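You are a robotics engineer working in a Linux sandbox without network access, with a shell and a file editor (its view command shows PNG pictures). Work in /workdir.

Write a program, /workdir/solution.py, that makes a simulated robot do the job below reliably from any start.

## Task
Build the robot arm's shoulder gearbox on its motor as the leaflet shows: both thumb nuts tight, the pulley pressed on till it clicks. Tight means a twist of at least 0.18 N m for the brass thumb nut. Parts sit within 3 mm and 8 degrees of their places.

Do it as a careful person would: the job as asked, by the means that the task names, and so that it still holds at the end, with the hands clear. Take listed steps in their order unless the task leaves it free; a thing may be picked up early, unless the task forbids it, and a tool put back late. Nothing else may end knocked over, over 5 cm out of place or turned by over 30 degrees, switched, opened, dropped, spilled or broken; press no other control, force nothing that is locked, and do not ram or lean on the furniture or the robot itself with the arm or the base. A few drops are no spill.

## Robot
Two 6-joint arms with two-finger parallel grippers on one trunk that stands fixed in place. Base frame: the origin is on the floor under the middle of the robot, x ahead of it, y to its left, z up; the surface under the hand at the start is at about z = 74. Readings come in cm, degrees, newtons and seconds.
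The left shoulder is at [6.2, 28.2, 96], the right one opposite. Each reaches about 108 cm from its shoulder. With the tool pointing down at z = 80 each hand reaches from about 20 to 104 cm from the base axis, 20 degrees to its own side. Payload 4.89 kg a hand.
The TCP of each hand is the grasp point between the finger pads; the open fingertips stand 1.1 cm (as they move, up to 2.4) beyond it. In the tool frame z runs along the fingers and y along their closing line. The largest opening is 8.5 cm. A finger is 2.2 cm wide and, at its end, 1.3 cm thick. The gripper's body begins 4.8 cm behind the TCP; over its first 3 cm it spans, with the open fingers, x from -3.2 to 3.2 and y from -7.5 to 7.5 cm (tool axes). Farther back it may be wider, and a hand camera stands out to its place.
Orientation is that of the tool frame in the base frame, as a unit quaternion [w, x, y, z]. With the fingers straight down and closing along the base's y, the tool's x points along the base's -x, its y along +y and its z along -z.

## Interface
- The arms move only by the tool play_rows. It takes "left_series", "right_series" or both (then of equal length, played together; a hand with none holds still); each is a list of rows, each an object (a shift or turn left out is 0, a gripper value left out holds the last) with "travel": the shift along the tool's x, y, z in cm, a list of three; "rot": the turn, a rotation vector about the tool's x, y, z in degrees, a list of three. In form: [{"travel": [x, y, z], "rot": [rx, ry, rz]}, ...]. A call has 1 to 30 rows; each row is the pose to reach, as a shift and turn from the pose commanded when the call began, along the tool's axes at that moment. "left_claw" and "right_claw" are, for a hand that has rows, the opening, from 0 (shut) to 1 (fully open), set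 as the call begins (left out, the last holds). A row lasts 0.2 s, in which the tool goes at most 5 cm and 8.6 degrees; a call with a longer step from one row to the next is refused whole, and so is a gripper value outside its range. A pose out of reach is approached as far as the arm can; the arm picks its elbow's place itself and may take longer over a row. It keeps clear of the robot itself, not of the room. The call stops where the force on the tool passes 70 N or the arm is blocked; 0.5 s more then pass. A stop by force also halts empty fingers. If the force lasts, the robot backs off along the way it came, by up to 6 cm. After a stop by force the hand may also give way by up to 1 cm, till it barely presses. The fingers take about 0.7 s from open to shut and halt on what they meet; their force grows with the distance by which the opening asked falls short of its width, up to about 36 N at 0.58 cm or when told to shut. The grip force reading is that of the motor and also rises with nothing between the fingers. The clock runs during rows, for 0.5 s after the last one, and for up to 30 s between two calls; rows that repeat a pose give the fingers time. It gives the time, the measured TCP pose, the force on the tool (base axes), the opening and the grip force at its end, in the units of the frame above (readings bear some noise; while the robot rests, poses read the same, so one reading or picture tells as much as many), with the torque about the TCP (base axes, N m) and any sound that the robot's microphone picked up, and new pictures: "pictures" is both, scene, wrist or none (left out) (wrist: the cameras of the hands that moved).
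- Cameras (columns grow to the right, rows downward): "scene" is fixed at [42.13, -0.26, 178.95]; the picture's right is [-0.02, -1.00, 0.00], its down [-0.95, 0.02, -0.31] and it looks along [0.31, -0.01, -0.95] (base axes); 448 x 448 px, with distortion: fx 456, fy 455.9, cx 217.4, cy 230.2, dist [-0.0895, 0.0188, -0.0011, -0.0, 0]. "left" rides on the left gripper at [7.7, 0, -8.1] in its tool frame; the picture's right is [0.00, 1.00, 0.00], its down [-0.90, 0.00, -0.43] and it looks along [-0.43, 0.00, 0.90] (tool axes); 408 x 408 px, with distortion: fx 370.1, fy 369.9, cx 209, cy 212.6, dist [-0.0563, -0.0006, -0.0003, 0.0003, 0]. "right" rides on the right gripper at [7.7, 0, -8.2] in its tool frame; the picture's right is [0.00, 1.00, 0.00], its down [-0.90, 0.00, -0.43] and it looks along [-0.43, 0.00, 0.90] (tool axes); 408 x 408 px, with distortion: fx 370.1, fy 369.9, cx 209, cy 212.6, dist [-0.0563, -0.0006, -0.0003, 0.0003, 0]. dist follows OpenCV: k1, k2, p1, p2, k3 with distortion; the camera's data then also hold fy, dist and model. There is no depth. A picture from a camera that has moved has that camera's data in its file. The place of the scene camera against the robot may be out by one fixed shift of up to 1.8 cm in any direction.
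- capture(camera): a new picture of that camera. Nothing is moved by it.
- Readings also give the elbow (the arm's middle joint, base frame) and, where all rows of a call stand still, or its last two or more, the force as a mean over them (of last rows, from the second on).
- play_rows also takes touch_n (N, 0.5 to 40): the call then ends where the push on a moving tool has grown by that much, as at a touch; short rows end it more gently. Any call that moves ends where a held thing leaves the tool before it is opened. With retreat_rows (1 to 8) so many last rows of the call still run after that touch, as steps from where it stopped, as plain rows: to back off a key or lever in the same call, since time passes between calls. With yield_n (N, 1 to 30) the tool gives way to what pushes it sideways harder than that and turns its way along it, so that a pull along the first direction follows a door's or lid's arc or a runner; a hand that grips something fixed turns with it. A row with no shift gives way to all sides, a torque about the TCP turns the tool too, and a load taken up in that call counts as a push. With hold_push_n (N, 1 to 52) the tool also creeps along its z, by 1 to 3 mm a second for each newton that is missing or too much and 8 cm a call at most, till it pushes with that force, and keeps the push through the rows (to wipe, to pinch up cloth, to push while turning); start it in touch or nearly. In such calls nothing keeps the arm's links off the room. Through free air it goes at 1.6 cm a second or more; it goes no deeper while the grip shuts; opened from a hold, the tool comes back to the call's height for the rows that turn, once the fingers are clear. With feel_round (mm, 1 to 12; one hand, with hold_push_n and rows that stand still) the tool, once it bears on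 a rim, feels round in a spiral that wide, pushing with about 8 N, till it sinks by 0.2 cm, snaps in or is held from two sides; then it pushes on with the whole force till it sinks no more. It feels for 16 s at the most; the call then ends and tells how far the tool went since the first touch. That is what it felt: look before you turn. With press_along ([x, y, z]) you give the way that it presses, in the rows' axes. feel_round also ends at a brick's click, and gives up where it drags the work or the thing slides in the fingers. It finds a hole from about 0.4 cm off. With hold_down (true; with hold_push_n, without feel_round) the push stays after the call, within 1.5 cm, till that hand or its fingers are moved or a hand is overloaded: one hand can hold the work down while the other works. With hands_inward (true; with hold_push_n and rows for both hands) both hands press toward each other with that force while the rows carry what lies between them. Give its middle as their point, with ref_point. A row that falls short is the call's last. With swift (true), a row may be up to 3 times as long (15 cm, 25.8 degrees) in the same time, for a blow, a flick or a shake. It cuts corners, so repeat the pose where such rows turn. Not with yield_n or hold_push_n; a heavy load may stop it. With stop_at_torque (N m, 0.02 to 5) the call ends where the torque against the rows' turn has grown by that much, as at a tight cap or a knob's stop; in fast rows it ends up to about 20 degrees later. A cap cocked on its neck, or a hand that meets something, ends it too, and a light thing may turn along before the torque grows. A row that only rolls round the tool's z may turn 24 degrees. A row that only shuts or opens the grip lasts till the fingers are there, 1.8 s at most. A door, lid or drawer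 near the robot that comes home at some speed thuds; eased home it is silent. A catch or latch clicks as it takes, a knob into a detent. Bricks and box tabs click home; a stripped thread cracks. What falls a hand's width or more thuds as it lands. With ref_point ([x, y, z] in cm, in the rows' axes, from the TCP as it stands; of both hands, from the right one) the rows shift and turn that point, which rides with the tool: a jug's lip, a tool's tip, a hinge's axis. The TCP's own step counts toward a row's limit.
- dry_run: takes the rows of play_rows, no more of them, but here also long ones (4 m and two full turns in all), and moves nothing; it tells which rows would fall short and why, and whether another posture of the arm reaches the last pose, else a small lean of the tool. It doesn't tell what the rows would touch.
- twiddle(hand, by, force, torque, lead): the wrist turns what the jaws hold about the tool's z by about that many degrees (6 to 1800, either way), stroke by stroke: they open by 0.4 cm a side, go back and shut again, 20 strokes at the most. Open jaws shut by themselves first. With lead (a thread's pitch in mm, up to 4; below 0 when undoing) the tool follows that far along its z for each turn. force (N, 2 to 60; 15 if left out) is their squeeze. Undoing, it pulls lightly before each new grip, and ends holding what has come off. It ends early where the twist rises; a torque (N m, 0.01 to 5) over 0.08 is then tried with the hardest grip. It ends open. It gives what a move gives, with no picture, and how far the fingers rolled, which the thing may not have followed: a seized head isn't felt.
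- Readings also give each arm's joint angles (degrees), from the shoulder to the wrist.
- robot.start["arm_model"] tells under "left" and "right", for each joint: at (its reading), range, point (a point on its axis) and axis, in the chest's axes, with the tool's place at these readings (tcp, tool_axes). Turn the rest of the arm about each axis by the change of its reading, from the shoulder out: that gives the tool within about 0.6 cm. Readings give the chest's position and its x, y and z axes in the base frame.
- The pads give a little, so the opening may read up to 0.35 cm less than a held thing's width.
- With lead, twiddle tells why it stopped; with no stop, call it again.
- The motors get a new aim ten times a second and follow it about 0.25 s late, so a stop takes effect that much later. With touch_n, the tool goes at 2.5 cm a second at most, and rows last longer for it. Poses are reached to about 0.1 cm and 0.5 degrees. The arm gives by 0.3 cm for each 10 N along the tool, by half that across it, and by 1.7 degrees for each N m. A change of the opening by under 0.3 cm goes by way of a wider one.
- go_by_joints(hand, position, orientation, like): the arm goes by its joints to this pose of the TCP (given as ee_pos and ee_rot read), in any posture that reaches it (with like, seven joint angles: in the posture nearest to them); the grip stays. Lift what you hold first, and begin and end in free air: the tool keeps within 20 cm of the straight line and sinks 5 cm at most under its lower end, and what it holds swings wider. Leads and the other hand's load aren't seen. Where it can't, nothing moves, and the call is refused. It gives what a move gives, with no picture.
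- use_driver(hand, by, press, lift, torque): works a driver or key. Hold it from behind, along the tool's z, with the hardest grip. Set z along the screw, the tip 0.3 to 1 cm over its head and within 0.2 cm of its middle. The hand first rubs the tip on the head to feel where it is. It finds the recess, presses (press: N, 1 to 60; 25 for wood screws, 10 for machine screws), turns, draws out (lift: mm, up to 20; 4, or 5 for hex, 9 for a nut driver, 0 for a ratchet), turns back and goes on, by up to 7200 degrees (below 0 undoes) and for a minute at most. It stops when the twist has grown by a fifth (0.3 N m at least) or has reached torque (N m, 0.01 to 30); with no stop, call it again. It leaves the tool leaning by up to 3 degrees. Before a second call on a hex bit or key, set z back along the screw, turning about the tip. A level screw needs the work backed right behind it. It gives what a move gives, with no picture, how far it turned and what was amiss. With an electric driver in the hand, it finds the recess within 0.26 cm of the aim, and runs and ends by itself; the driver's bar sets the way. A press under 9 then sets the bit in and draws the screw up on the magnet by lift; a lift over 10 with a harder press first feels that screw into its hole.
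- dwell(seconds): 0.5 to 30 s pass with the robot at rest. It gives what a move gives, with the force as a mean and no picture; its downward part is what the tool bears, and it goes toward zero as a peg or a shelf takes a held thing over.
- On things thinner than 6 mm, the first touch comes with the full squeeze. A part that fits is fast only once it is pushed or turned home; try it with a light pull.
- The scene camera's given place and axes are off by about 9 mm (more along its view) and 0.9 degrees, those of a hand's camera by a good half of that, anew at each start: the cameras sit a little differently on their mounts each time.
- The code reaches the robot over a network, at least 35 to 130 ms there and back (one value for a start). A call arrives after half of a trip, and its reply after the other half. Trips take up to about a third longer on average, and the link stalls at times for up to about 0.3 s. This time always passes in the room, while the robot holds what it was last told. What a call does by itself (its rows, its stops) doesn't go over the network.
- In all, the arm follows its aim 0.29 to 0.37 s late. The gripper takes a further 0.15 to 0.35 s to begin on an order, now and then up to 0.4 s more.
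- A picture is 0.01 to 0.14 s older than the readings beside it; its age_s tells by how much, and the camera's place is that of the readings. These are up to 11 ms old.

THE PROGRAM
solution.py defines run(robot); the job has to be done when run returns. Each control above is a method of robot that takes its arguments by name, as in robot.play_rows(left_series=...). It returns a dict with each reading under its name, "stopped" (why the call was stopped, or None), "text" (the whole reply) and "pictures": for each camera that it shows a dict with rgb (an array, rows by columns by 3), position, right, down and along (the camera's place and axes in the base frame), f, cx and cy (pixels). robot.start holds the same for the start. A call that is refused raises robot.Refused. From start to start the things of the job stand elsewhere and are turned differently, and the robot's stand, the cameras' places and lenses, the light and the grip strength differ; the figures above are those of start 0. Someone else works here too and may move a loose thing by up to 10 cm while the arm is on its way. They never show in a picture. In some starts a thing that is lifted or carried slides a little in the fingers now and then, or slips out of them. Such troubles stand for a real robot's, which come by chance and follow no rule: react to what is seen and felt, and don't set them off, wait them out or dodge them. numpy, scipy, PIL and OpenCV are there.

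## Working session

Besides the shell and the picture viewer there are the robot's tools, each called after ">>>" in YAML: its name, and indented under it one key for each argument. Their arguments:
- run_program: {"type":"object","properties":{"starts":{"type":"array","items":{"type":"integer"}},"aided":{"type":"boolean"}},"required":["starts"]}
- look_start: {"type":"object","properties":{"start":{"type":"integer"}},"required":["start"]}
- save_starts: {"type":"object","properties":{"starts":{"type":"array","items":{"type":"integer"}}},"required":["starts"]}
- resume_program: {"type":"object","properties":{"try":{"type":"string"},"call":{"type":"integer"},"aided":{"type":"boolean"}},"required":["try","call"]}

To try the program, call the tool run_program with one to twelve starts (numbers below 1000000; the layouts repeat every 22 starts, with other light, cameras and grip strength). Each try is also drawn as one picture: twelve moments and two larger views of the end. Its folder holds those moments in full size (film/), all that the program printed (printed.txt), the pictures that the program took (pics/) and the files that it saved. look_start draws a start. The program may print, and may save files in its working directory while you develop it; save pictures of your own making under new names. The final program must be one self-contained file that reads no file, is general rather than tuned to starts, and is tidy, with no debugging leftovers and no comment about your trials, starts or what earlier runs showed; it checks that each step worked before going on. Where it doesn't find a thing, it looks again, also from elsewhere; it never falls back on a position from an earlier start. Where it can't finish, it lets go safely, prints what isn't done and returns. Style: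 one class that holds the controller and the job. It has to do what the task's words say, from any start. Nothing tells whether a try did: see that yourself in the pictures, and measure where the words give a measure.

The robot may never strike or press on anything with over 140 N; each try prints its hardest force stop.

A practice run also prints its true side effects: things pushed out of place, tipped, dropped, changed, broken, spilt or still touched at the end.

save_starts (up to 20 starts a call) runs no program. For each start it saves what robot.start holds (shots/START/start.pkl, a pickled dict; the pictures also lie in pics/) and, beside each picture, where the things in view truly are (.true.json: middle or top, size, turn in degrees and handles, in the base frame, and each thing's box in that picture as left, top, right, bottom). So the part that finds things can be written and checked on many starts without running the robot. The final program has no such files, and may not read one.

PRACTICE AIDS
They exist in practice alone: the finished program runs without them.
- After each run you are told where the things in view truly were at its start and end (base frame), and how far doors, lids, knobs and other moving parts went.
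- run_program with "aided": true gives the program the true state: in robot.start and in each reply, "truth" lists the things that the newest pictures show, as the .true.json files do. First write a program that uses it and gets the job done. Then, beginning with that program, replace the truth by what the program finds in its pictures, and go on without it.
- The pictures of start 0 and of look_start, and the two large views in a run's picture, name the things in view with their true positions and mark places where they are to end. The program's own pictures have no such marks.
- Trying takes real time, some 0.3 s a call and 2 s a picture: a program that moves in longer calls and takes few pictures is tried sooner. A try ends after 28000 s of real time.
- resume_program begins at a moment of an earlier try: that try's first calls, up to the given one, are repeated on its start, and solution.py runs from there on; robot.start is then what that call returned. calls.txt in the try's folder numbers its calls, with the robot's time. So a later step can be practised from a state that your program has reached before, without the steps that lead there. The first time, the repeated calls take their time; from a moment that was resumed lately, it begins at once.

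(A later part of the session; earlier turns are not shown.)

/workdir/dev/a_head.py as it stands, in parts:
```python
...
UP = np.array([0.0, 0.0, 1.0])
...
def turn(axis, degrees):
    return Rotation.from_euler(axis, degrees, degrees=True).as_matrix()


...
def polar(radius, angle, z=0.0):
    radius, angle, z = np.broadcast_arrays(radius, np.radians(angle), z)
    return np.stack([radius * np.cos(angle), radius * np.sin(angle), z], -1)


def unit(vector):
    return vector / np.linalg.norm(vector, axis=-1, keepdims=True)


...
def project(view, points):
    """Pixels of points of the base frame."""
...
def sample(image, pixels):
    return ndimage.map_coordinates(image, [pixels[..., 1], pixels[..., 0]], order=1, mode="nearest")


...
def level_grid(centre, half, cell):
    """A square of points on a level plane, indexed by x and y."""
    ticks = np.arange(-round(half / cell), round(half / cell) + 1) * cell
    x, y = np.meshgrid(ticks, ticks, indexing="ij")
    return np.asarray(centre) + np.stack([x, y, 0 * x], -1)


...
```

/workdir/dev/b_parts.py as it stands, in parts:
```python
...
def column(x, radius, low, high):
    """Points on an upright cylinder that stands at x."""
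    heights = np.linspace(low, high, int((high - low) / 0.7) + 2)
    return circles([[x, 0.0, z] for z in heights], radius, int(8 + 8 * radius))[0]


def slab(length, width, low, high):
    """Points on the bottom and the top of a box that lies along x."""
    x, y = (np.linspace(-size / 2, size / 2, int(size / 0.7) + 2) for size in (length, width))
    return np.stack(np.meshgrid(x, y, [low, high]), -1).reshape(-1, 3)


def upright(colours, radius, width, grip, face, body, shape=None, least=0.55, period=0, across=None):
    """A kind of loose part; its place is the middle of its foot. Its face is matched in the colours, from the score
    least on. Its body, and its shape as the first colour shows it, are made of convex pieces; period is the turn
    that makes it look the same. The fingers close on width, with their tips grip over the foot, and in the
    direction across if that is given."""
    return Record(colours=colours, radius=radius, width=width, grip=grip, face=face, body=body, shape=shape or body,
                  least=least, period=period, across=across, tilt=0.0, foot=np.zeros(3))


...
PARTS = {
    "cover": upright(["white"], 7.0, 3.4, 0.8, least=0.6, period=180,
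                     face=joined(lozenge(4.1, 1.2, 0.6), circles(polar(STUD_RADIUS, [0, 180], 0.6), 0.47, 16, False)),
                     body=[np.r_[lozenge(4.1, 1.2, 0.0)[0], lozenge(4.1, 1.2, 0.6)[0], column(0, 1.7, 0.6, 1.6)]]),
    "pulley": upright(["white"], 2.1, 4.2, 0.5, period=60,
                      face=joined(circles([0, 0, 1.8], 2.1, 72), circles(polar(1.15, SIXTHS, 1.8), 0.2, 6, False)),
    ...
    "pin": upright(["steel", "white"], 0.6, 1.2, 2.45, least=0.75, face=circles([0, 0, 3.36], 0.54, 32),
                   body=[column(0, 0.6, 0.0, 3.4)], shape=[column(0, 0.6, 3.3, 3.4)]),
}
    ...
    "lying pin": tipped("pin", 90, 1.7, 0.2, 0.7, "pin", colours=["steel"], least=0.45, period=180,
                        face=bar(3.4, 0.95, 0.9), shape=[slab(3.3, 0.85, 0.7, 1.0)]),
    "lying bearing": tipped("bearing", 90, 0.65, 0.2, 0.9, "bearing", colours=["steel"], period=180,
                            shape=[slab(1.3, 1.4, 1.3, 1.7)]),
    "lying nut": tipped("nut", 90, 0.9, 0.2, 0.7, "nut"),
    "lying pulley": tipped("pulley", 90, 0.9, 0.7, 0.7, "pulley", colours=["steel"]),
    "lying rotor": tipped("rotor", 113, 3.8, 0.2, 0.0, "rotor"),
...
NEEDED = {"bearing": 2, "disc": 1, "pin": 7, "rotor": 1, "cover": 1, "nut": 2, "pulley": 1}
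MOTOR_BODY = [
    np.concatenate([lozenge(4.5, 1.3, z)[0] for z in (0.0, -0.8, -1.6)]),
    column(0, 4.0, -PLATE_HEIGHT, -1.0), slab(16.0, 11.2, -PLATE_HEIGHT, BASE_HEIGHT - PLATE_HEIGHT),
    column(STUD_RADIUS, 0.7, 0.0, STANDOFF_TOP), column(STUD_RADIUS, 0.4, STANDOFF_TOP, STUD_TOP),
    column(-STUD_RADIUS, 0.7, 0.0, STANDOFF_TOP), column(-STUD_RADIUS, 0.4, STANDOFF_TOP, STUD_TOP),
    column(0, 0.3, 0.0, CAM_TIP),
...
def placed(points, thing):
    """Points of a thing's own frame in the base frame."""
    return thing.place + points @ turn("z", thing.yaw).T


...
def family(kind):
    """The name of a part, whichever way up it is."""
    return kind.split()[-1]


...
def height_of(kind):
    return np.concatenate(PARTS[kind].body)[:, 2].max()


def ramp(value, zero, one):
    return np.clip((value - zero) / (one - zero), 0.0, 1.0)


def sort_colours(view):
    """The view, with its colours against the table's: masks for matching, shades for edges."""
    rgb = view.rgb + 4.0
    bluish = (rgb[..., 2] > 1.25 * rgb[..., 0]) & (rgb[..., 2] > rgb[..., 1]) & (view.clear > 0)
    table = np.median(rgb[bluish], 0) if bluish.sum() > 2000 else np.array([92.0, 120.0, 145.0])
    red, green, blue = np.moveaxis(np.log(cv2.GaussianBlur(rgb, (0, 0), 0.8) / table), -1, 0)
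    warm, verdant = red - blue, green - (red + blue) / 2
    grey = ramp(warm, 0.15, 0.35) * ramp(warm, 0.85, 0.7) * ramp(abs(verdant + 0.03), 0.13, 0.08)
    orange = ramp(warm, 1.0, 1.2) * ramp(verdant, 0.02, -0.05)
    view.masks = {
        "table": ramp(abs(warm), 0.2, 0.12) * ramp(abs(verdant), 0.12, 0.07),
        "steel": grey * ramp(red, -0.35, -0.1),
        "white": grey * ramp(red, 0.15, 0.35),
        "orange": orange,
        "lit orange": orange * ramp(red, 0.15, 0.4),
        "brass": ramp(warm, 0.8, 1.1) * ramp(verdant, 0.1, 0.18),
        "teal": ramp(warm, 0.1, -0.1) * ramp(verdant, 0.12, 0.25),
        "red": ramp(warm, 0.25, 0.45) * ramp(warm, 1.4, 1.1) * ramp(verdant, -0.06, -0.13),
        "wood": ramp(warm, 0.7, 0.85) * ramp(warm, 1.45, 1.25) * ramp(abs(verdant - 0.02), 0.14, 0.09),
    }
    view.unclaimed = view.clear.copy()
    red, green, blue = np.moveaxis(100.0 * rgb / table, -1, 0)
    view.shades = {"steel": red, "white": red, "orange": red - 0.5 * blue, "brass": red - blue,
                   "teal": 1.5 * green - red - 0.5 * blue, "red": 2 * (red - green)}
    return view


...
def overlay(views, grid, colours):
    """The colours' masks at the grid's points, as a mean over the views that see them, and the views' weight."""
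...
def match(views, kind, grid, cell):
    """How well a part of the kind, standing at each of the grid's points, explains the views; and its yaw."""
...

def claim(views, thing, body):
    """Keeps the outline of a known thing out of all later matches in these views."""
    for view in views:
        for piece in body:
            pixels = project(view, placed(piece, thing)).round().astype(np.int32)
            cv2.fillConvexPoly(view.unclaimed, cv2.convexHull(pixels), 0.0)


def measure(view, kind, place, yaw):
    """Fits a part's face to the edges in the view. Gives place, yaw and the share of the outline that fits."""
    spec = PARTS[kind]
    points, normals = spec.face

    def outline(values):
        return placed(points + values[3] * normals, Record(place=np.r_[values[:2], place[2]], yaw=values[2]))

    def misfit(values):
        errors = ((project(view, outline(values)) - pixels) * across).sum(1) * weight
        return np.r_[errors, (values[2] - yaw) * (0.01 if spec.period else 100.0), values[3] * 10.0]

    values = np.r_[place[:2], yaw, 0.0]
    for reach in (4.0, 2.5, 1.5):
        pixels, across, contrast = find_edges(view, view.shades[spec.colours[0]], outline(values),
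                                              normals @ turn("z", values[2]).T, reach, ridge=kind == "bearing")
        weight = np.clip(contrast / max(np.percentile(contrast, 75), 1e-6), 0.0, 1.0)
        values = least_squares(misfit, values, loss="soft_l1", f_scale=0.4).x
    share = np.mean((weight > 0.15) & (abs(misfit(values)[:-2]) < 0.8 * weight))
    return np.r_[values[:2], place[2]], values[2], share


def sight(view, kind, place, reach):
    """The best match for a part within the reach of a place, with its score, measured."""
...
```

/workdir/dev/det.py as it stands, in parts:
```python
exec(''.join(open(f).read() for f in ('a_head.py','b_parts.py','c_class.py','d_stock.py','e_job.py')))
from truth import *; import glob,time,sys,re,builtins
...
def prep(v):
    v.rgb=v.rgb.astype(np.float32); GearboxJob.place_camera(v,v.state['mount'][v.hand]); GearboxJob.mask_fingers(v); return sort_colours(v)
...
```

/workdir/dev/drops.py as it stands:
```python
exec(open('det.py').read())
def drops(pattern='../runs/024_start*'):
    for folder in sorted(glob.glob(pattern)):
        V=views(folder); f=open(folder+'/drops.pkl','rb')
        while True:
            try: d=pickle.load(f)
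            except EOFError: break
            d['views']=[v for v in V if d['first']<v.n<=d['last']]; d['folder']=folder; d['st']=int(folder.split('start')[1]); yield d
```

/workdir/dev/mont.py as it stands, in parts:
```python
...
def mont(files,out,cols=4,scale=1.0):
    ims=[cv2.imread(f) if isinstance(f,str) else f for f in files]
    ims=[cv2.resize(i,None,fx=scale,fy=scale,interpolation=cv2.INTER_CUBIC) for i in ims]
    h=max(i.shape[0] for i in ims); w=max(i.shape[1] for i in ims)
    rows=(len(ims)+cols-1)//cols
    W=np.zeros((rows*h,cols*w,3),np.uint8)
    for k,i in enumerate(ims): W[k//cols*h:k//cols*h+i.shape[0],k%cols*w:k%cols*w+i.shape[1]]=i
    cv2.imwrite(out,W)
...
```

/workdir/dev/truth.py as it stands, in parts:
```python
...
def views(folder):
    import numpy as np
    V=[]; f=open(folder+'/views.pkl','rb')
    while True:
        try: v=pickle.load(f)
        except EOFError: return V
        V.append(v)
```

View /tmp/m.png

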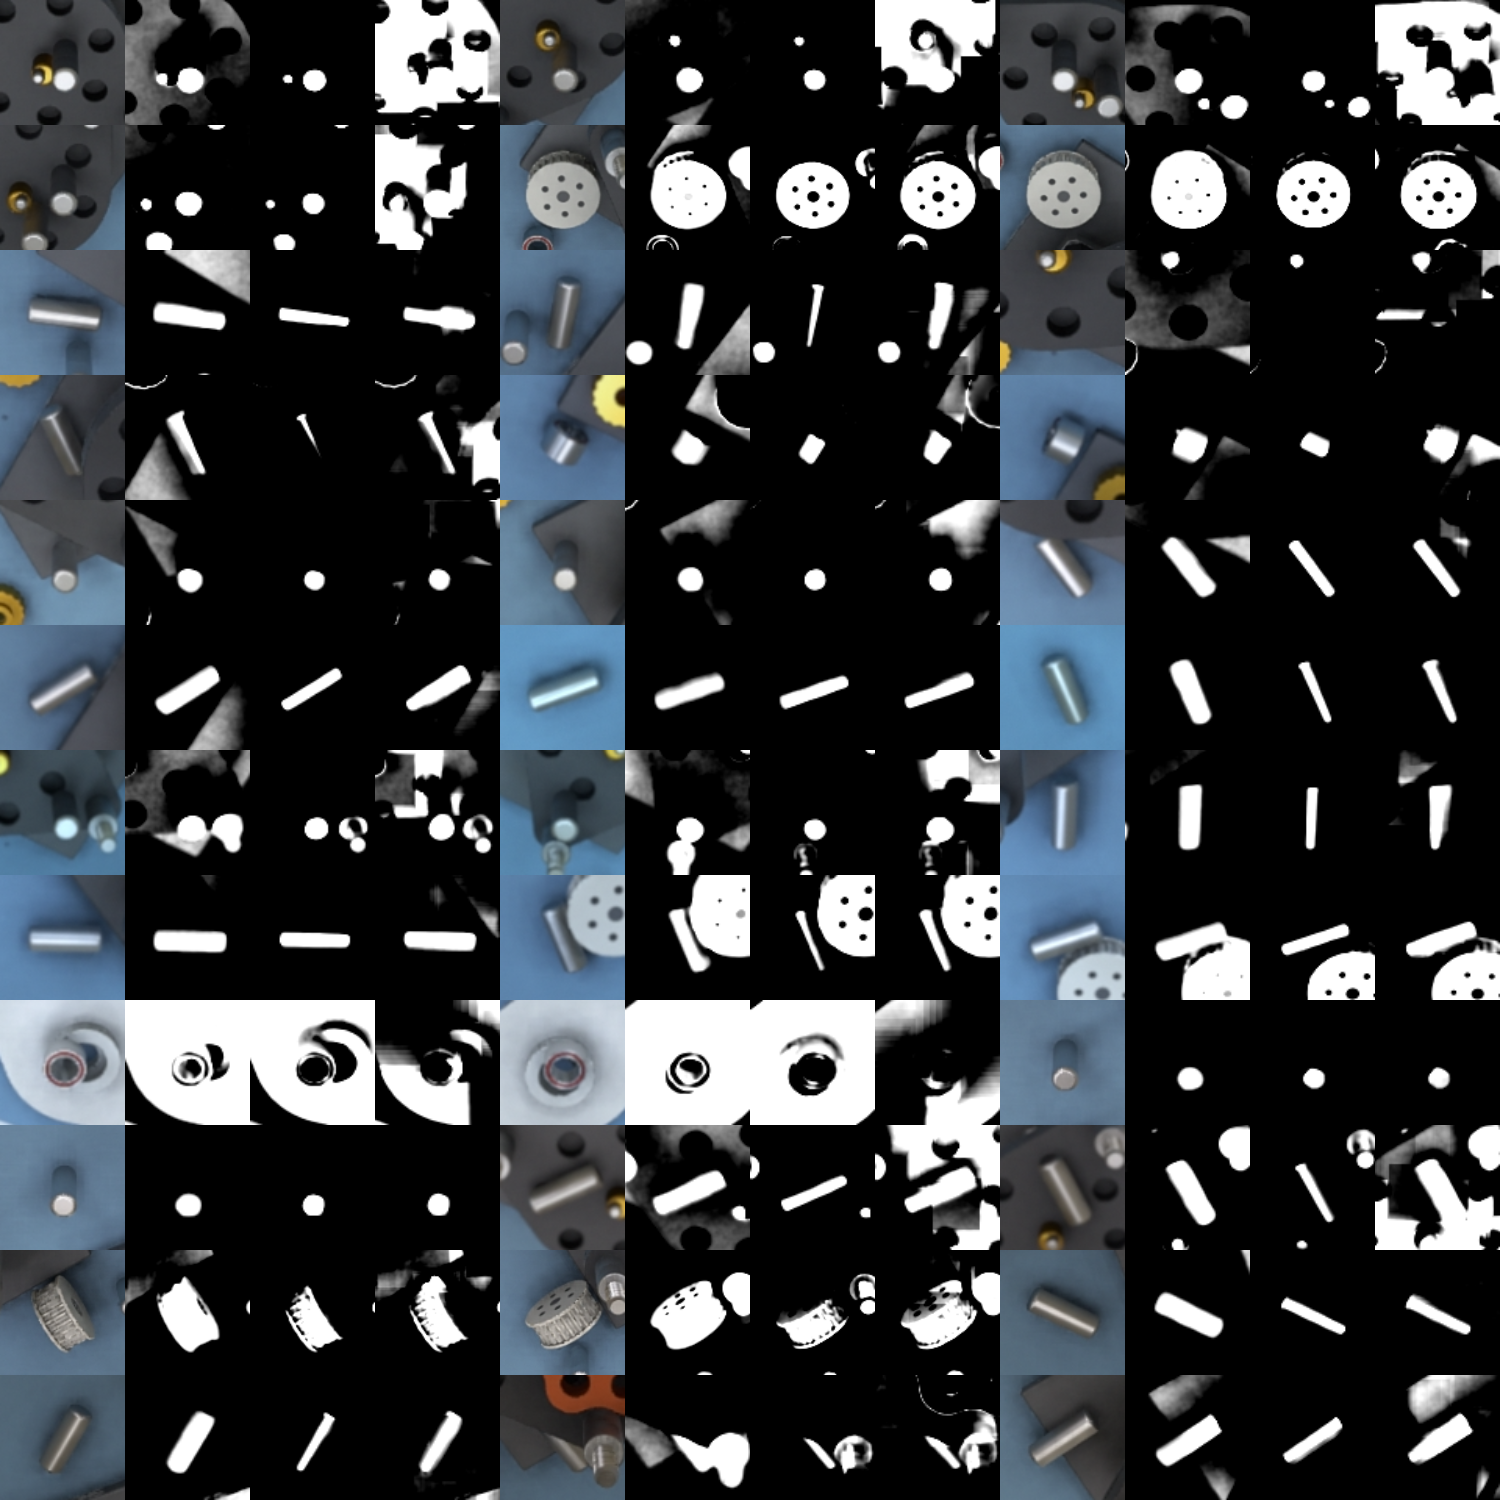

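```bash
cd /workdir/dev; cat > edit.py <<'E'
def sub(f,a,b,n=1):
    s=open(f).read(); assert s.count(a)>=1,(f,a); assert n!=1 or s.count(a)==1,(f,a,s.count(a)); open(f,'w').write(s.replace(a,b))
def between(f,a,b,new):
    s=open(f).read(); i=s.index(a); k=s.index(b,i) if b else len(s); open(f,'w').write(s[:i]+new+s[k:])
E
python - <<'E'
from edit import *
sub('b_parts.py','''        "white": grey * ramp(red, 0.15, 0.35),
''','''        "bright": grey * ramp(red, -0.08, 0.12),
        "white": grey * ramp(red, 0.15, 0.35),
''')
sub('b_parts.py','''def upright(colours, radius, width, grip, face, body, shape=None, least=0.55, period=0, across=None):''','''def upright(colours, radius, width, grip, face, body, shape=None, tint=None, least=0.55, period=0, across=None):''')
sub('b_parts.py','least=least, period=period, across=across, tilt=0.0','tint=tint or colours[0], least=least, period=period, across=across, tilt=0.0')
sub('b_parts.py','shape=[column(0, 0.6, 3.3, 3.4)])','shape=[column(0, 0.6, 3.3, 3.4)], tint="bright")')
sub('b_parts.py','shape=[slab(3.3, 0.85, 0.7, 1.0)]','shape=[slab(3.3, 0.7, 0.9, 1.0)]')
sub('b_parts.py','"bearing", colours=["steel"], period=180','"bearing", tint="bright", period=180')
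sub('b_parts.py','slab(1.3, 1.4, 1.3, 1.7)','slab(1.3, 1.1, 1.6, 1.7)')
sub('b_parts.py','"pulley", colours=["steel"])','"pulley", tint="bright")')
between('b_parts.py','def claim(views','def measure(','''def silhouette(view, pieces):
    """The pixels that convex pieces cover."""
    mask = np.zeros(view.clear.shape, np.uint8)
    for piece in filter(len, pieces):
        cv2.fillConvexPoly(mask, cv2.convexHull(project(view, piece).round().astype(np.int32)), 1)
    return mask


def claim(views, thing, body):
    """Keeps the outline of a known thing out of all later matches in these views."""
    for view in views:
        view.unclaimed *= 1 - silhouette(view, [placed(piece, thing) for piece in body])


def claim_before(views, things, point):
    """Claims the things' narrow pieces, and of the wide ones, on which a part may lie, what is nearer than the point."""
    pieces = [placed(piece, thing) for thing, body in things for piece in body]
    for view in views:
        ray = unit(point - view.position)
        hiding = [piece if np.ptp(piece[:, :2], axis=0).min() < 4.6 else piece[(piece - point) @ ray < -1.5]
                  for piece in pieces]
        view.unclaimed *= 1 - cv2.dilate(silhouette(view, hiding), np.ones((3, 3), np.uint8))


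def traces(views, kind, grid, heights):
    """Points over the grid at which two views or more show the tint of a part of the kind, the plainest first."""
    spec, cell = PARTS[kind], grid[1, 0, 0] - grid[0, 0, 0]
    spread = 0.4 * np.ptp(spec.shape[0][:, :2], axis=0).min() / cell
    volume = []
    for height in heights:
        layers = [overlay([view], grid + height * UP, [spec.tint]) for view in views]
        layers = np.sort([ndimage.gaussian_filter(masks[0] * (weight > 0.1), spread) for masks, weight in layers], 0)
        volume.append(layers[-2] * (1.0 + layers.mean(0)))
    volume = np.array(volume)
    peaks = np.argwhere((volume == ndimage.maximum_filter(volume, (9, 11, 11))) & (volume > 0.1))
    return [grid[i, j] + heights[k] * UP for k, i, j in sorted(peaks, key=lambda peak: -volume[tuple(peak)])]


def fit_shape(views, kind, point):
    """Moves and turns a part about the point till its shape best covers what has its tint in the views."""
    spec = PARTS[kind]
    middle = np.concatenate(spec.shape).mean(0)
    window = point + column(0, PARTS[family(kind)].radius + 1.7, -1.0, 1.0)
    patches = []
    for view in views:
        tinted = cv2.morphologyEx(view.masks[spec.tint] * view.unclaimed, cv2.MORPH_CLOSE, np.ones((3, 3), np.uint8))
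        patches.append(ndimage.binary_fill_holes(tinted > 0.4) * silhouette(view, [window]))

    def part_at(values):
        return Record(kind=kind, place=values[:3] - turn("z", values[3]) @ middle, yaw=values[3])

    def overlap(values):
        pieces = [placed(piece, part_at(values)) for piece in spec.shape]
        drawn = [silhouette(view, pieces) & (view.unclaimed > 0) for view in views]
        return (sum(np.count_nonzero(a & b) for a, b in zip(drawn, patches))
                / max(1, sum(np.count_nonzero(a | b) for a, b in zip(drawn, patches))))

    fits = []
    for first in np.arange(0.0, max(spec.period, 1), 180.0):
        values = max((np.r_[point, first + yaw] for yaw in np.arange(0.0, min(max(spec.period, 1), 180), 15.0)), key=overlap)
        score = overlap(values)
        for step in (0.5, 0.25, 0.12, 0.06):
            moves = step * np.diag([1.0, 1.0, 2.0, 24.0])[:4 if spec.period else 3]
            while True:
                best, at = max(((overlap(at), at) for at in values + np.r_[moves, -moves]), key=lambda pair: pair[0])
                if best <= score:
                    break
                score, values = best, at
        fits.append(Record(**vars(part_at(values)), score=score))
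    return max(fits, key=lambda part: part.score)


''')
E
cat > t17.py <<'E'
exec(open('drops.py').read())
def known(d,v):
    things=[(v.state['motor'],MOTOR_BODY),(v.state['block'],v.state['block'].body)]
    for t in d['T']:
        k=next((k for k in NEEDED if k in t['name'].split()[-1]),None)
        if k and t['centre']!=d['new'][0]['centre']:
            things.append((Record(place=np.array(t['centre'])-[0,0,t['size'][2]/2],yaw=t['yaw']),PARTS[k].body))
    return things
rng=np.random.default_rng(0)
for d in drops():
    if d['kind'] in sys.argv[1].split(',') and d['new'] and d['new'][0]['centre'][2]>70:
        t=d['new'][0]; V=[prep(v) for v in d['views']]; c=np.array(t['centre']); t0=time.time()
        guess=c+rng.normal(0,0.5,3)
        claim_before(V,known(d,V[0]),guess)
        out=[]
        for k in PARTS:
            if family(k)==d['kind']:
                P=traces(V,k,level_grid(guess,PARTS[family(k)].radius+2.5,0.25),np.arange(-3,3.1,0.5))
                if P: out.append(fit_shape(V,k,P[0]))
        out.sort(key=lambda p:-p.score)
        if not out: print(d['st'],d['kind'],t['tilt'],'NONE'); continue
        b=out[0]; s=PARTS[b.kind]; mid=placed(s.foot+turn('y',s.tilt)[:,2]*height_of(family(b.kind))/2,b)
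        print(d['st'],d['kind'],'tilt',t['tilt'],'z',round(c[2]-74,1),'yaw',t['yaw'],'n',len(V),'|',b.kind,'err',mid-c,'yaw',round(b.yaw),[(p.kind.split()[0],round(p.score,2)) for p in out],round(time.time()-t0,1))
E
(python t17.py pin,bearing,disc,cover > /tmp/a.txt 2>&1 & python t17.py nut,pulley,rotor > /tmp/b.txt 2>&1; wait); sort -k2,2 -s /tmp/a.txt /tmp/b.txt
```

```text
11 bearing tilt 0 z 0.6 yaw -43.0 n 4 | bearing err [ 0.06 -0.06  0.04] yaw 0 [('bearing', np.float64(0.93)), ('lying', np.float64(0.36))] 0.5
13 bearing tilt 90 z 1.0 yaw -90.0 n 4 | lying bearing err [-0.12  0.1   0.19] yaw 0 [('lying', np.float64(0.79))] 0.3
18 bearing tilt 180 z 0.6 yaw -48.0 n 4 | lying bearing err [3.14 2.62 0.84] yaw 150 [('lying', np.float64(0.51)), ('bearing', np.float64(0.24))] 0.6
19 bearing tilt 180 z 0.6 yaw 174.0 n 4 | bearing err [ 0.02 -0.01 -0.04] yaw 0 [('bearing', np.float64(0.92)), ('lying', np.float64(0.28))] 0.5
20 bearing tilt 0 z 0.6 yaw 24.0 n 4 | bearing err [-0.03 -0.08  0.  ] yaw 0 [('bearing', np.float64(0.92)), ('lying', np.float64(0.15))] 0.5
4 bearing tilt 0 z 2.2 yaw -149.0 n 4 | bearing err [ 0.04 -0.03  0.07] yaw 0 [('bearing', np.float64(0.91)), ('lying', np.float64(0.11))] 0.5
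18 cover tilt 14 z 1.7 yaw -61.0 n 4 | cover err [-0.23 -0.1  -0.14] yaw 120 [('cover', np.float64(0.92))] 0.5
20 cover tilt 176 z 0.9 yaw -174.0 n 4 | cover err [ 0.05 -0.06  1.08] yaw 6 [('cover', np.float64(0.96))] 0.5
6 cover tilt 0 z 1.8 yaw -77.0 n 4 | cover err [ 0.    0.03 -0.19] yaw 104 [('cover', np.float64(0.89))] 0.4
19 disc tilt 180 z 0.6 yaw 144.0 n 4 | disc err [-0.09  0.02 -0.13] yaw 57 [('disc', np.float64(0.87))] 0.4
4 disc tilt 180 z 0.6 yaw -169.0 n 4 | disc err [ 0.02 -0.18 -0.17] yaw 42 [('disc', np.float64(0.86))] 0.5
8 disc tilt 0 z 7.0 yaw 116.0 n 4 | disc err [-0.1  -0.03 -0.16] yaw 27 [('disc', np.float64(0.92))] 0.4
0 nut tilt 180 z 0.7 yaw 14.0 n 4 | nut err [-0.01 -0.02 -0.65] yaw 0 [('nut', np.float64(0.81)), ('inverted', np.float64(0.8)), ('lying', np.float64(0.77))] 1.3
11 nut tilt 0 z 0.7 yaw -100.0 n 4 | nut err [-0.03  0.02 -0.21] yaw 0 [('nut', np.float64(0.82)), ('inverted', np.float64(0.81)), ('lying', np.float64(0.77))] 1.0
13 nut tilt 0 z 1.7 yaw 128.0 n 4 | nut err [ 0.   -0.02 -0.01] yaw 0 [('nut', np.float64(0.88)), ('inverted', np.float64(0.87)), ('lying', np.float64(0.8))] 0.9
13 nut tilt 180 z 0.7 yaw 93.0 n 4 | inverted nut err [-0.05  0.05 -0.26] yaw 0 [('inverted', np.float64(0.79)), ('nut', np.float64(0.79)), ('lying', np.float64(0.77))] 1.1
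17 nut tilt 0 z 7.1 yaw -17.0 n 4 | nut err [ 0.1   0.02 -0.1 ] yaw 0 [('nut', np.float64(0.83)), ('inverted', np.float64(0.82)), ('lying', np.float64(0.73))] 1.2
18 nut tilt 180 z 0.7 yaw -68.0 n 4 | nut err [ 0.02  0.05 -0.65] yaw 0 [('nut', np.float64(0.8)), ('inverted', np.float64(0.79)), ('lying', np.float64(0.77))] 1.0
19 nut tilt 180 z 0.7 yaw -101.0 n 4 | nut err [ 0.15 -0.02 -0.37] yaw 0 [('nut', np.float64(0.82)), ('inverted', np.float64(0.82)), ('lying', np.float64(0.78))] 1.1
20 nut tilt 130 z 1.5 yaw -166.0 n 4 | lying nut err [ 0.1  -0.06 -0.44] yaw 75 [('lying', np.float64(0.76)), ('inverted', np.float64(0.65)), ('nut', np.float64(0.65))] 0.9
4 nut tilt 180 z 0.7 yaw 11.0 n 4 | nut err [-0.02 -0.03 -0.8 ] yaw 0 [('nut', np.float64(0.78)), ('inverted', np.float64(0.78)), ('lying', np.float64(0.77))] 1.2
6 nut tilt 180 z 7.1 yaw -130.0 n 4 | nut err [-0.08 -0.03 -0.27] yaw 0 [('nut', np.float64(0.86)), ('inverted', np.float64(0.85)), ('lying', np.float64(0.71))] 0.9
8 nut tilt 90 z 1.4 yaw 93.0 n 4 | lying nut err [-0.    0.08 -0.16] yaw 190 [('lying', np.float64(0.7)), ('inverted', np.float64(0.51)), ('nut', np.float64(0.51))] 1.1
0 pin tilt 0 z 8.1 yaw -66.0 n 4 | pin err [ 0.06  0.05 -0.07] yaw 0 [('pin', np.float64(0.77)), ('lying', np.float64(0.3))] 0.4
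0 pin tilt 0 z 8.1 yaw 82.0 n 4 | pin err [-0.01 -0.02  0.03] yaw 0 [('pin', np.float64(0.78)), ('lying', np.float64(0.31))] 0.4
11 pin tilt 90 z 0.6 yaw -156.0 n 4 | lying pin err [-0.1   0.16  0.04] yaw 113 [('lying', np.float64(0.77)), ('pin', np.float64(0.35))] 0.5
11 pin tilt 90 z 1.6 yaw 52.0 n 4 | lying pin err [-0.17  0.27 -0.47] yaw 143 [('lying', np.float64(0.53)), ('pin', np.float64(0.32))] 0.5
18 pin tilt 0 z 2.7 yaw 122.0 n 4 | pin err [ 0.05  0.04 -0.09] yaw 0 [('pin', np.float64(0.73)), ('lying', np.float64(0.28))] 0.5
19 pin tilt 90 z 0.6 yaw -26.0 n 4 | lying pin err [-0.13  0.02 -0.05] yaw 65 [('lying', np.float64(0.84)), ('pin', np.float64(0.32))] 0.5
20 pin tilt 90 z 0.6 yaw -129.0 n 4 | lying pin err [ 0.13 -0.01  0.15] yaw 141 [('lying', np.float64(0.86)), ('pin', np.float64(0.32))] 0.5
20 pin tilt 0 z 8.1 yaw 0.0 n 4 | pin err [-0.02 -0.05 -0.02] yaw 0 [('pin', np.float64(0.85)), ('lying', np.float64(0.48))] 0.6
4 pin tilt 90 z 0.6 yaw 143.0 n 4 | lying pin err [-0.1  -0.09 -0.05] yaw 54 [('lying', np.float64(0.84)), ('pin', np.float64(0.34))] 0.5
4 pin tilt 90 z 0.6 yaw -24.0 n 4 | lying pin err [-0.02  0.13 -0.02] yaw 66 [('lying', np.float64(0.77)), ('pin', np.float64(0.33))] 0.5
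6 pin tilt 0 z 1.7 yaw 2.0 n 4 | pin err [ 0.03  0.04 -0.16] yaw 0 [('pin', np.float64(0.77)), ('lying', np.float64(0.28))] 0.3
6 pin tilt 90 z 7.0 yaw -128.0 n 4 | lying pin err [ 4.29  3.66 -1.03] yaw 96 [('lying', np.float64(0.22)), ('pin', np.float64(0.1))] 0.4
8 pin tilt 90 z 0.6 yaw -140.0 n 4 | lying pin err [-0.26  0.39  0.06] yaw 129 [('lying', np.float64(0.75)), ('pin', np.float64(0.34))] 0.5
8 pin tilt 90 z 1.6 yaw 4.0 n 4 | lying pin err [-0.1   0.04  0.12] yaw 96 [('lying', np.float64(0.83)), ('pin', np.float64(0.38))] 0.5
0 pulley tilt 0 z 1.9 yaw -141.0 n 4 | pulley err [-0.06 -0.01 -0.05] yaw 43 [('pulley', np.float64(0.95)), ('inverted', np.float64(0.84)), ('lying', np.float64(0.76))] 1.1
11 pulley tilt 180 z 0.9 yaw 26.0 n 4 | inverted pulley err [5.12 2.31 4.02] yaw 0 [('inverted', np.float64(0.43)), ('lying', np.float64(0.37)), ('pulley', np.float64(0.37))] 0.9
13 pulley tilt 0 z 0.9 yaw 95.0 n 4 | pulley err [-0.07 -0.02  0.05] yaw 2 [('pulley', np.float64(0.94)), ('inverted', np.float64(0.81)), ('lying', np.float64(0.77))] 1.0
18 pulley tilt 180 z 0.9 yaw -53.0 n 4 | pulley err [ 0.04 -0.    0.14] yaw 1 [('pulley', np.float64(0.95)), ('inverted', np.float64(0.83)), ('lying', np.float64(0.76))] 1.1
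19 pulley tilt 0 z 0.9 yaw 121.0 n 4 | pulley err [0.06 0.06 0.01] yaw 9 [('pulley', np.float64(0.96)), ('inverted', np.float64(0.84)), ('lying', np.float64(0.76))] 1.0
6 pulley tilt 90 z 2.1 yaw 91.0 n 4 | lying pulley err [0.   0.03 0.11] yaw 0 [('lying', np.float64(0.72)), ('pulley', np.float64(0.44)), ('inverted', np.float64(0.38))] 0.9
8 pulley tilt 180 z 0.9 yaw 54.0 n 4 | pulley err [-0.03 -0.08 -0.02] yaw 3 [('pulley', np.float64(0.94)), ('inverted', np.float64(0.82)), ('lying', np.float64(0.77))] 0.8
11 rotor tilt 57 z 2.9 yaw -109.0 n 4 | leaning rotor err [-0.1   0.1   0.05] yaw 144 [('leaning', np.float64(0.88)), ('lying', np.float64(0.79)), ('rotor', np.float64(0.6))] 1.3
13 rotor tilt 113 z 1.6 yaw -116.0 n 4 | lying rotor err [-0.08  0.1  -0.09] yaw 91 [('lying', np.float64(0.87)), ('leaning', np.float64(0.73)), ('rotor', np.float64(0.46))] 1.4
18 rotor tilt 96 z 2.1 yaw -7.0 n 4 | lying rotor err [-0.12 -0.33 -0.46] yaw 90 [('lying', np.float64(0.6)), ('leaning', np.float64(0.56)), ('rotor', np.float64(0.38))] 1.0
19 rotor tilt 0 z 2.8 yaw 11.0 n 4 | rotor err [0.05 0.02 0.02] yaw 0 [('rotor', np.float64(0.91)), ('leaning', np.float64(0.64)), ('lying', np.float64(0.53))] 1.1
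20 rotor tilt 0 z 9.2 yaw 84.0 n 4 | rotor err [ 0.03 -0.06 -0.02] yaw 0 [('rotor', np.float64(0.91)), ('leaning', np.float64(0.67)), ('lying', np.float64(0.55))] 1.2
4 rotor tilt 113 z 1.6 yaw 164.0 n 4 | lying rotor err [-0.07 -0.13 -0.05] yaw 273 [('lying', np.float64(0.89)), ('leaning', np.float64(0.79)), ('rotor', np.float64(0.49))] 1.0
6 rotor tilt 113 z 1.6 yaw 34.0 n 4 | lying rotor err [ 0.07 -0.19 -0.16] yaw -43 [('lying', np.float64(0.92)), ('leaning', np.float64(0.81)), ('rotor', np.float64(0.55))] 1.3
8 rotor tilt 111 z 7.9 yaw 164.0 n 4 | lying rotor err [ 0.05 -0.1  -0.11] yaw 284 [('lying', np.float64(0.91)), ('leaning', np.float64(0.76)), ('rotor', np.float64(0.47))] 1.1
```

```bash
cd /workdir/dev; cat > t18.py <<'E'
exec(open('drops.py').read())
def marks(view,place,z,radii):
    ring=np.array([sample(view.rgb[...,0],project(view,place+polar(r,np.arange(0,360,5.),z))) for r in radii])
    return ring
Z={'nut':(1.4,np.arange(0.65,1.06,0.05)),'pulley':(1.8,np.arange(0.95,1.36,0.05)),'cover':(1.6,np.arange(0.7,1.41,0.1))}
def feat(v,p,k):
    r=marks(v,p,*Z[k]); return round(1-np.percentile(r,3)/np.median(r),2)
for d in drops():
    if d['kind'] in Z and d['new'] and d['new'][0]['tilt'] in (0,180,176,14):
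        t=d['new'][0]; p=np.array(t['centre'])-[0,0,t['size'][2]/2]
        out=[]
        for v in d['views']:
            prep(v); s=sight(v,d['kind'],p,1.0); out.append((feat(v,s.place,d['kind']),round(float(s.score),2)))
        print(d['kind'],t['tilt'],d['st'],np.array(out).T.tolist())
res={k:[] for k in Z}
for f in sorted(glob.glob('../runs/022_start*')):
    V={v.n:v for v in views(f)}
    for l in open(f+'/out.txt'):
        m=re.match(r'locate (\d+) (nut|pulley|cover) \[(.*?)\] \[(.*?)\]',l)
        if m:
            v=prep(V[int(m[1])]); p=np.fromstring(m[3],sep=' ')+np.fromstring(m[4],sep=' '); res[m[2]].append(feat(v,p,m[2]))
for k,v in res.items(): print(k,np.sort(v))
E
python t18.py | sort -s -k1,2; cat > t19.py <<'E'
exec(open('t17.py').read().split('rng=')[0])
ims=[]
for d in drops():
    if (d['st'],d['kind']) in ((6,'pin'),(11,'pulley'),(11,'pin')) and d['new'][0]['centre'][2]>74.8 and d['new'][0]['tilt']:
        V=[prep(v) for v in d['views']]; claim_before(V,known(d,V[0]),np.array(d['new'][0]['centre']))
        ims+=[(v.rgb[...,::-1]*(0.4+0.6*v.unclaimed[...,None])).astype(np.uint8) for v in V]
mont(ims,'/tmp/m.png',4,0.9)
E
python t19.py
```

```text
cover 0 6 [[0.6600000262260437, 0.7300000190734863, 0.7200000286102295, 0.7200000286102295], [0.9, 0.92, 0.74, 0.93]]
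cover 14 18 [[0.8500000238418579, 0.800000011920929, 0.6200000047683716, 0.8199999928474426], [0.91, 0.87, 0.71, 0.96]]
cover 176 20 [[0.8799999952316284, 0.7699999809265137, 0.8999999761581421, 0.8700000047683716], [0.95, 0.57, 0.56, 0.92]]
cover [0.68 0.68 0.68 0.69 0.69 0.69 0.7  0.7  0.71 0.71 0.72 0.73 0.73 0.73 0.74]
nut 0 11 [[0.05000000074505806, 0.05999999865889549, 0.05999999865889549, 0.05000000074505806], [1.0, 1.0, 1.0, 1.0]]
nut 0 13 [[0.6700000166893005, 0.23000000417232513, 0.2199999988079071, 0.25999999046325684], [0.8, 0.99, 1.0, 0.48]]
nut 0 17 [[0.05000000074505806, 0.05000000074505806, 0.03999999910593033, 0.07000000029802322], [0.99, 0.98, 0.98, 1.0]]
nut 180 0 [[0.6000000238418579, 0.46000000834465027, 0.550000011920929, 0.6100000143051147], [1.0, 1.0, 1.0, 1.0]]
nut 180 13 [[0.4399999976158142, 0.33000001311302185, 0.3700000047683716, 0.49000000953674316], [1.0, 1.0, 1.0, 1.0]]
nut 180 18 [[0.33000001311302185, 0.4399999976158142, 0.47999998927116394, 0.4399999976158142], [1.0, 1.0, 1.0, 1.0]]
nut 180 19 [[0.3100000023841858, 0.3799999952316284, 0.49000000953674316, 0.49000000953674316], [0.99, 0.98, 0.99, 0.99]]
nut 180 4 [[0.30000001192092896, 0.1899999976158142, 0.3799999952316284, 0.41999998688697815], [1.0, 1.0, 1.0, 1.0]]
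nut 180 6 [[0.33000001311302185, 0.25, 0.30000001192092896, 0.4000000059604645], [0.63, 0.99, 1.0, 0.9]]
nut [0.   0.01 0.01 0.02 0.02 0.02 0.02 0.02 0.02 0.02 0.02 0.02 0.02 0.02 0.03 0.03 0.03 0.03 0.03 0.03 0.03 0.04 0.04 0.04 0.04 0.05 0.05 0.05 0.06 0.06 0.06 0.45]
pulley 0 0 [[0.6299999952316284, 0.6600000262260437, 0.6600000262260437, 0.6200000047683716], [0.98, 0.98, 0.99, 0.79]]
pulley 0 13 [[0.7099999785423279, 0.7200000286102295, 0.6899999976158142, 0.6700000166893005], [0.98, 0.99, 0.99, 1.0]]
pulley 0 19 [[0.5699999928474426, 0.6000000238418579, 0.6000000238418579, 0.5600000023841858], [0.94, 0.92, 0.94, 0.94]]
pulley 180 11 [[0.019999999552965164, 0.019999999552965164, 0.03999999910593033, 0.029999999329447746], [0.67, 0.65, 0.66, 0.67]]
pulley 180 18 [[0.03999999910593033, 0.019999999552965164, 0.019999999552965164, 0.019999999552965164], [0.67, 0.67, 0.67, 0.67]]
pulley 180 8 [[0.03999999910593033, 0.05000000074505806, 0.019999999552965164, 0.019999999552965164], [0.67, 0.67, 0.66, 0.67]]
pulley [0.63 0.63 0.63 0.63 0.63 0.63 0.67 0.67 0.67 0.69 0.7  0.7  0.7  0.71 0.71 0.72 0.72]
```

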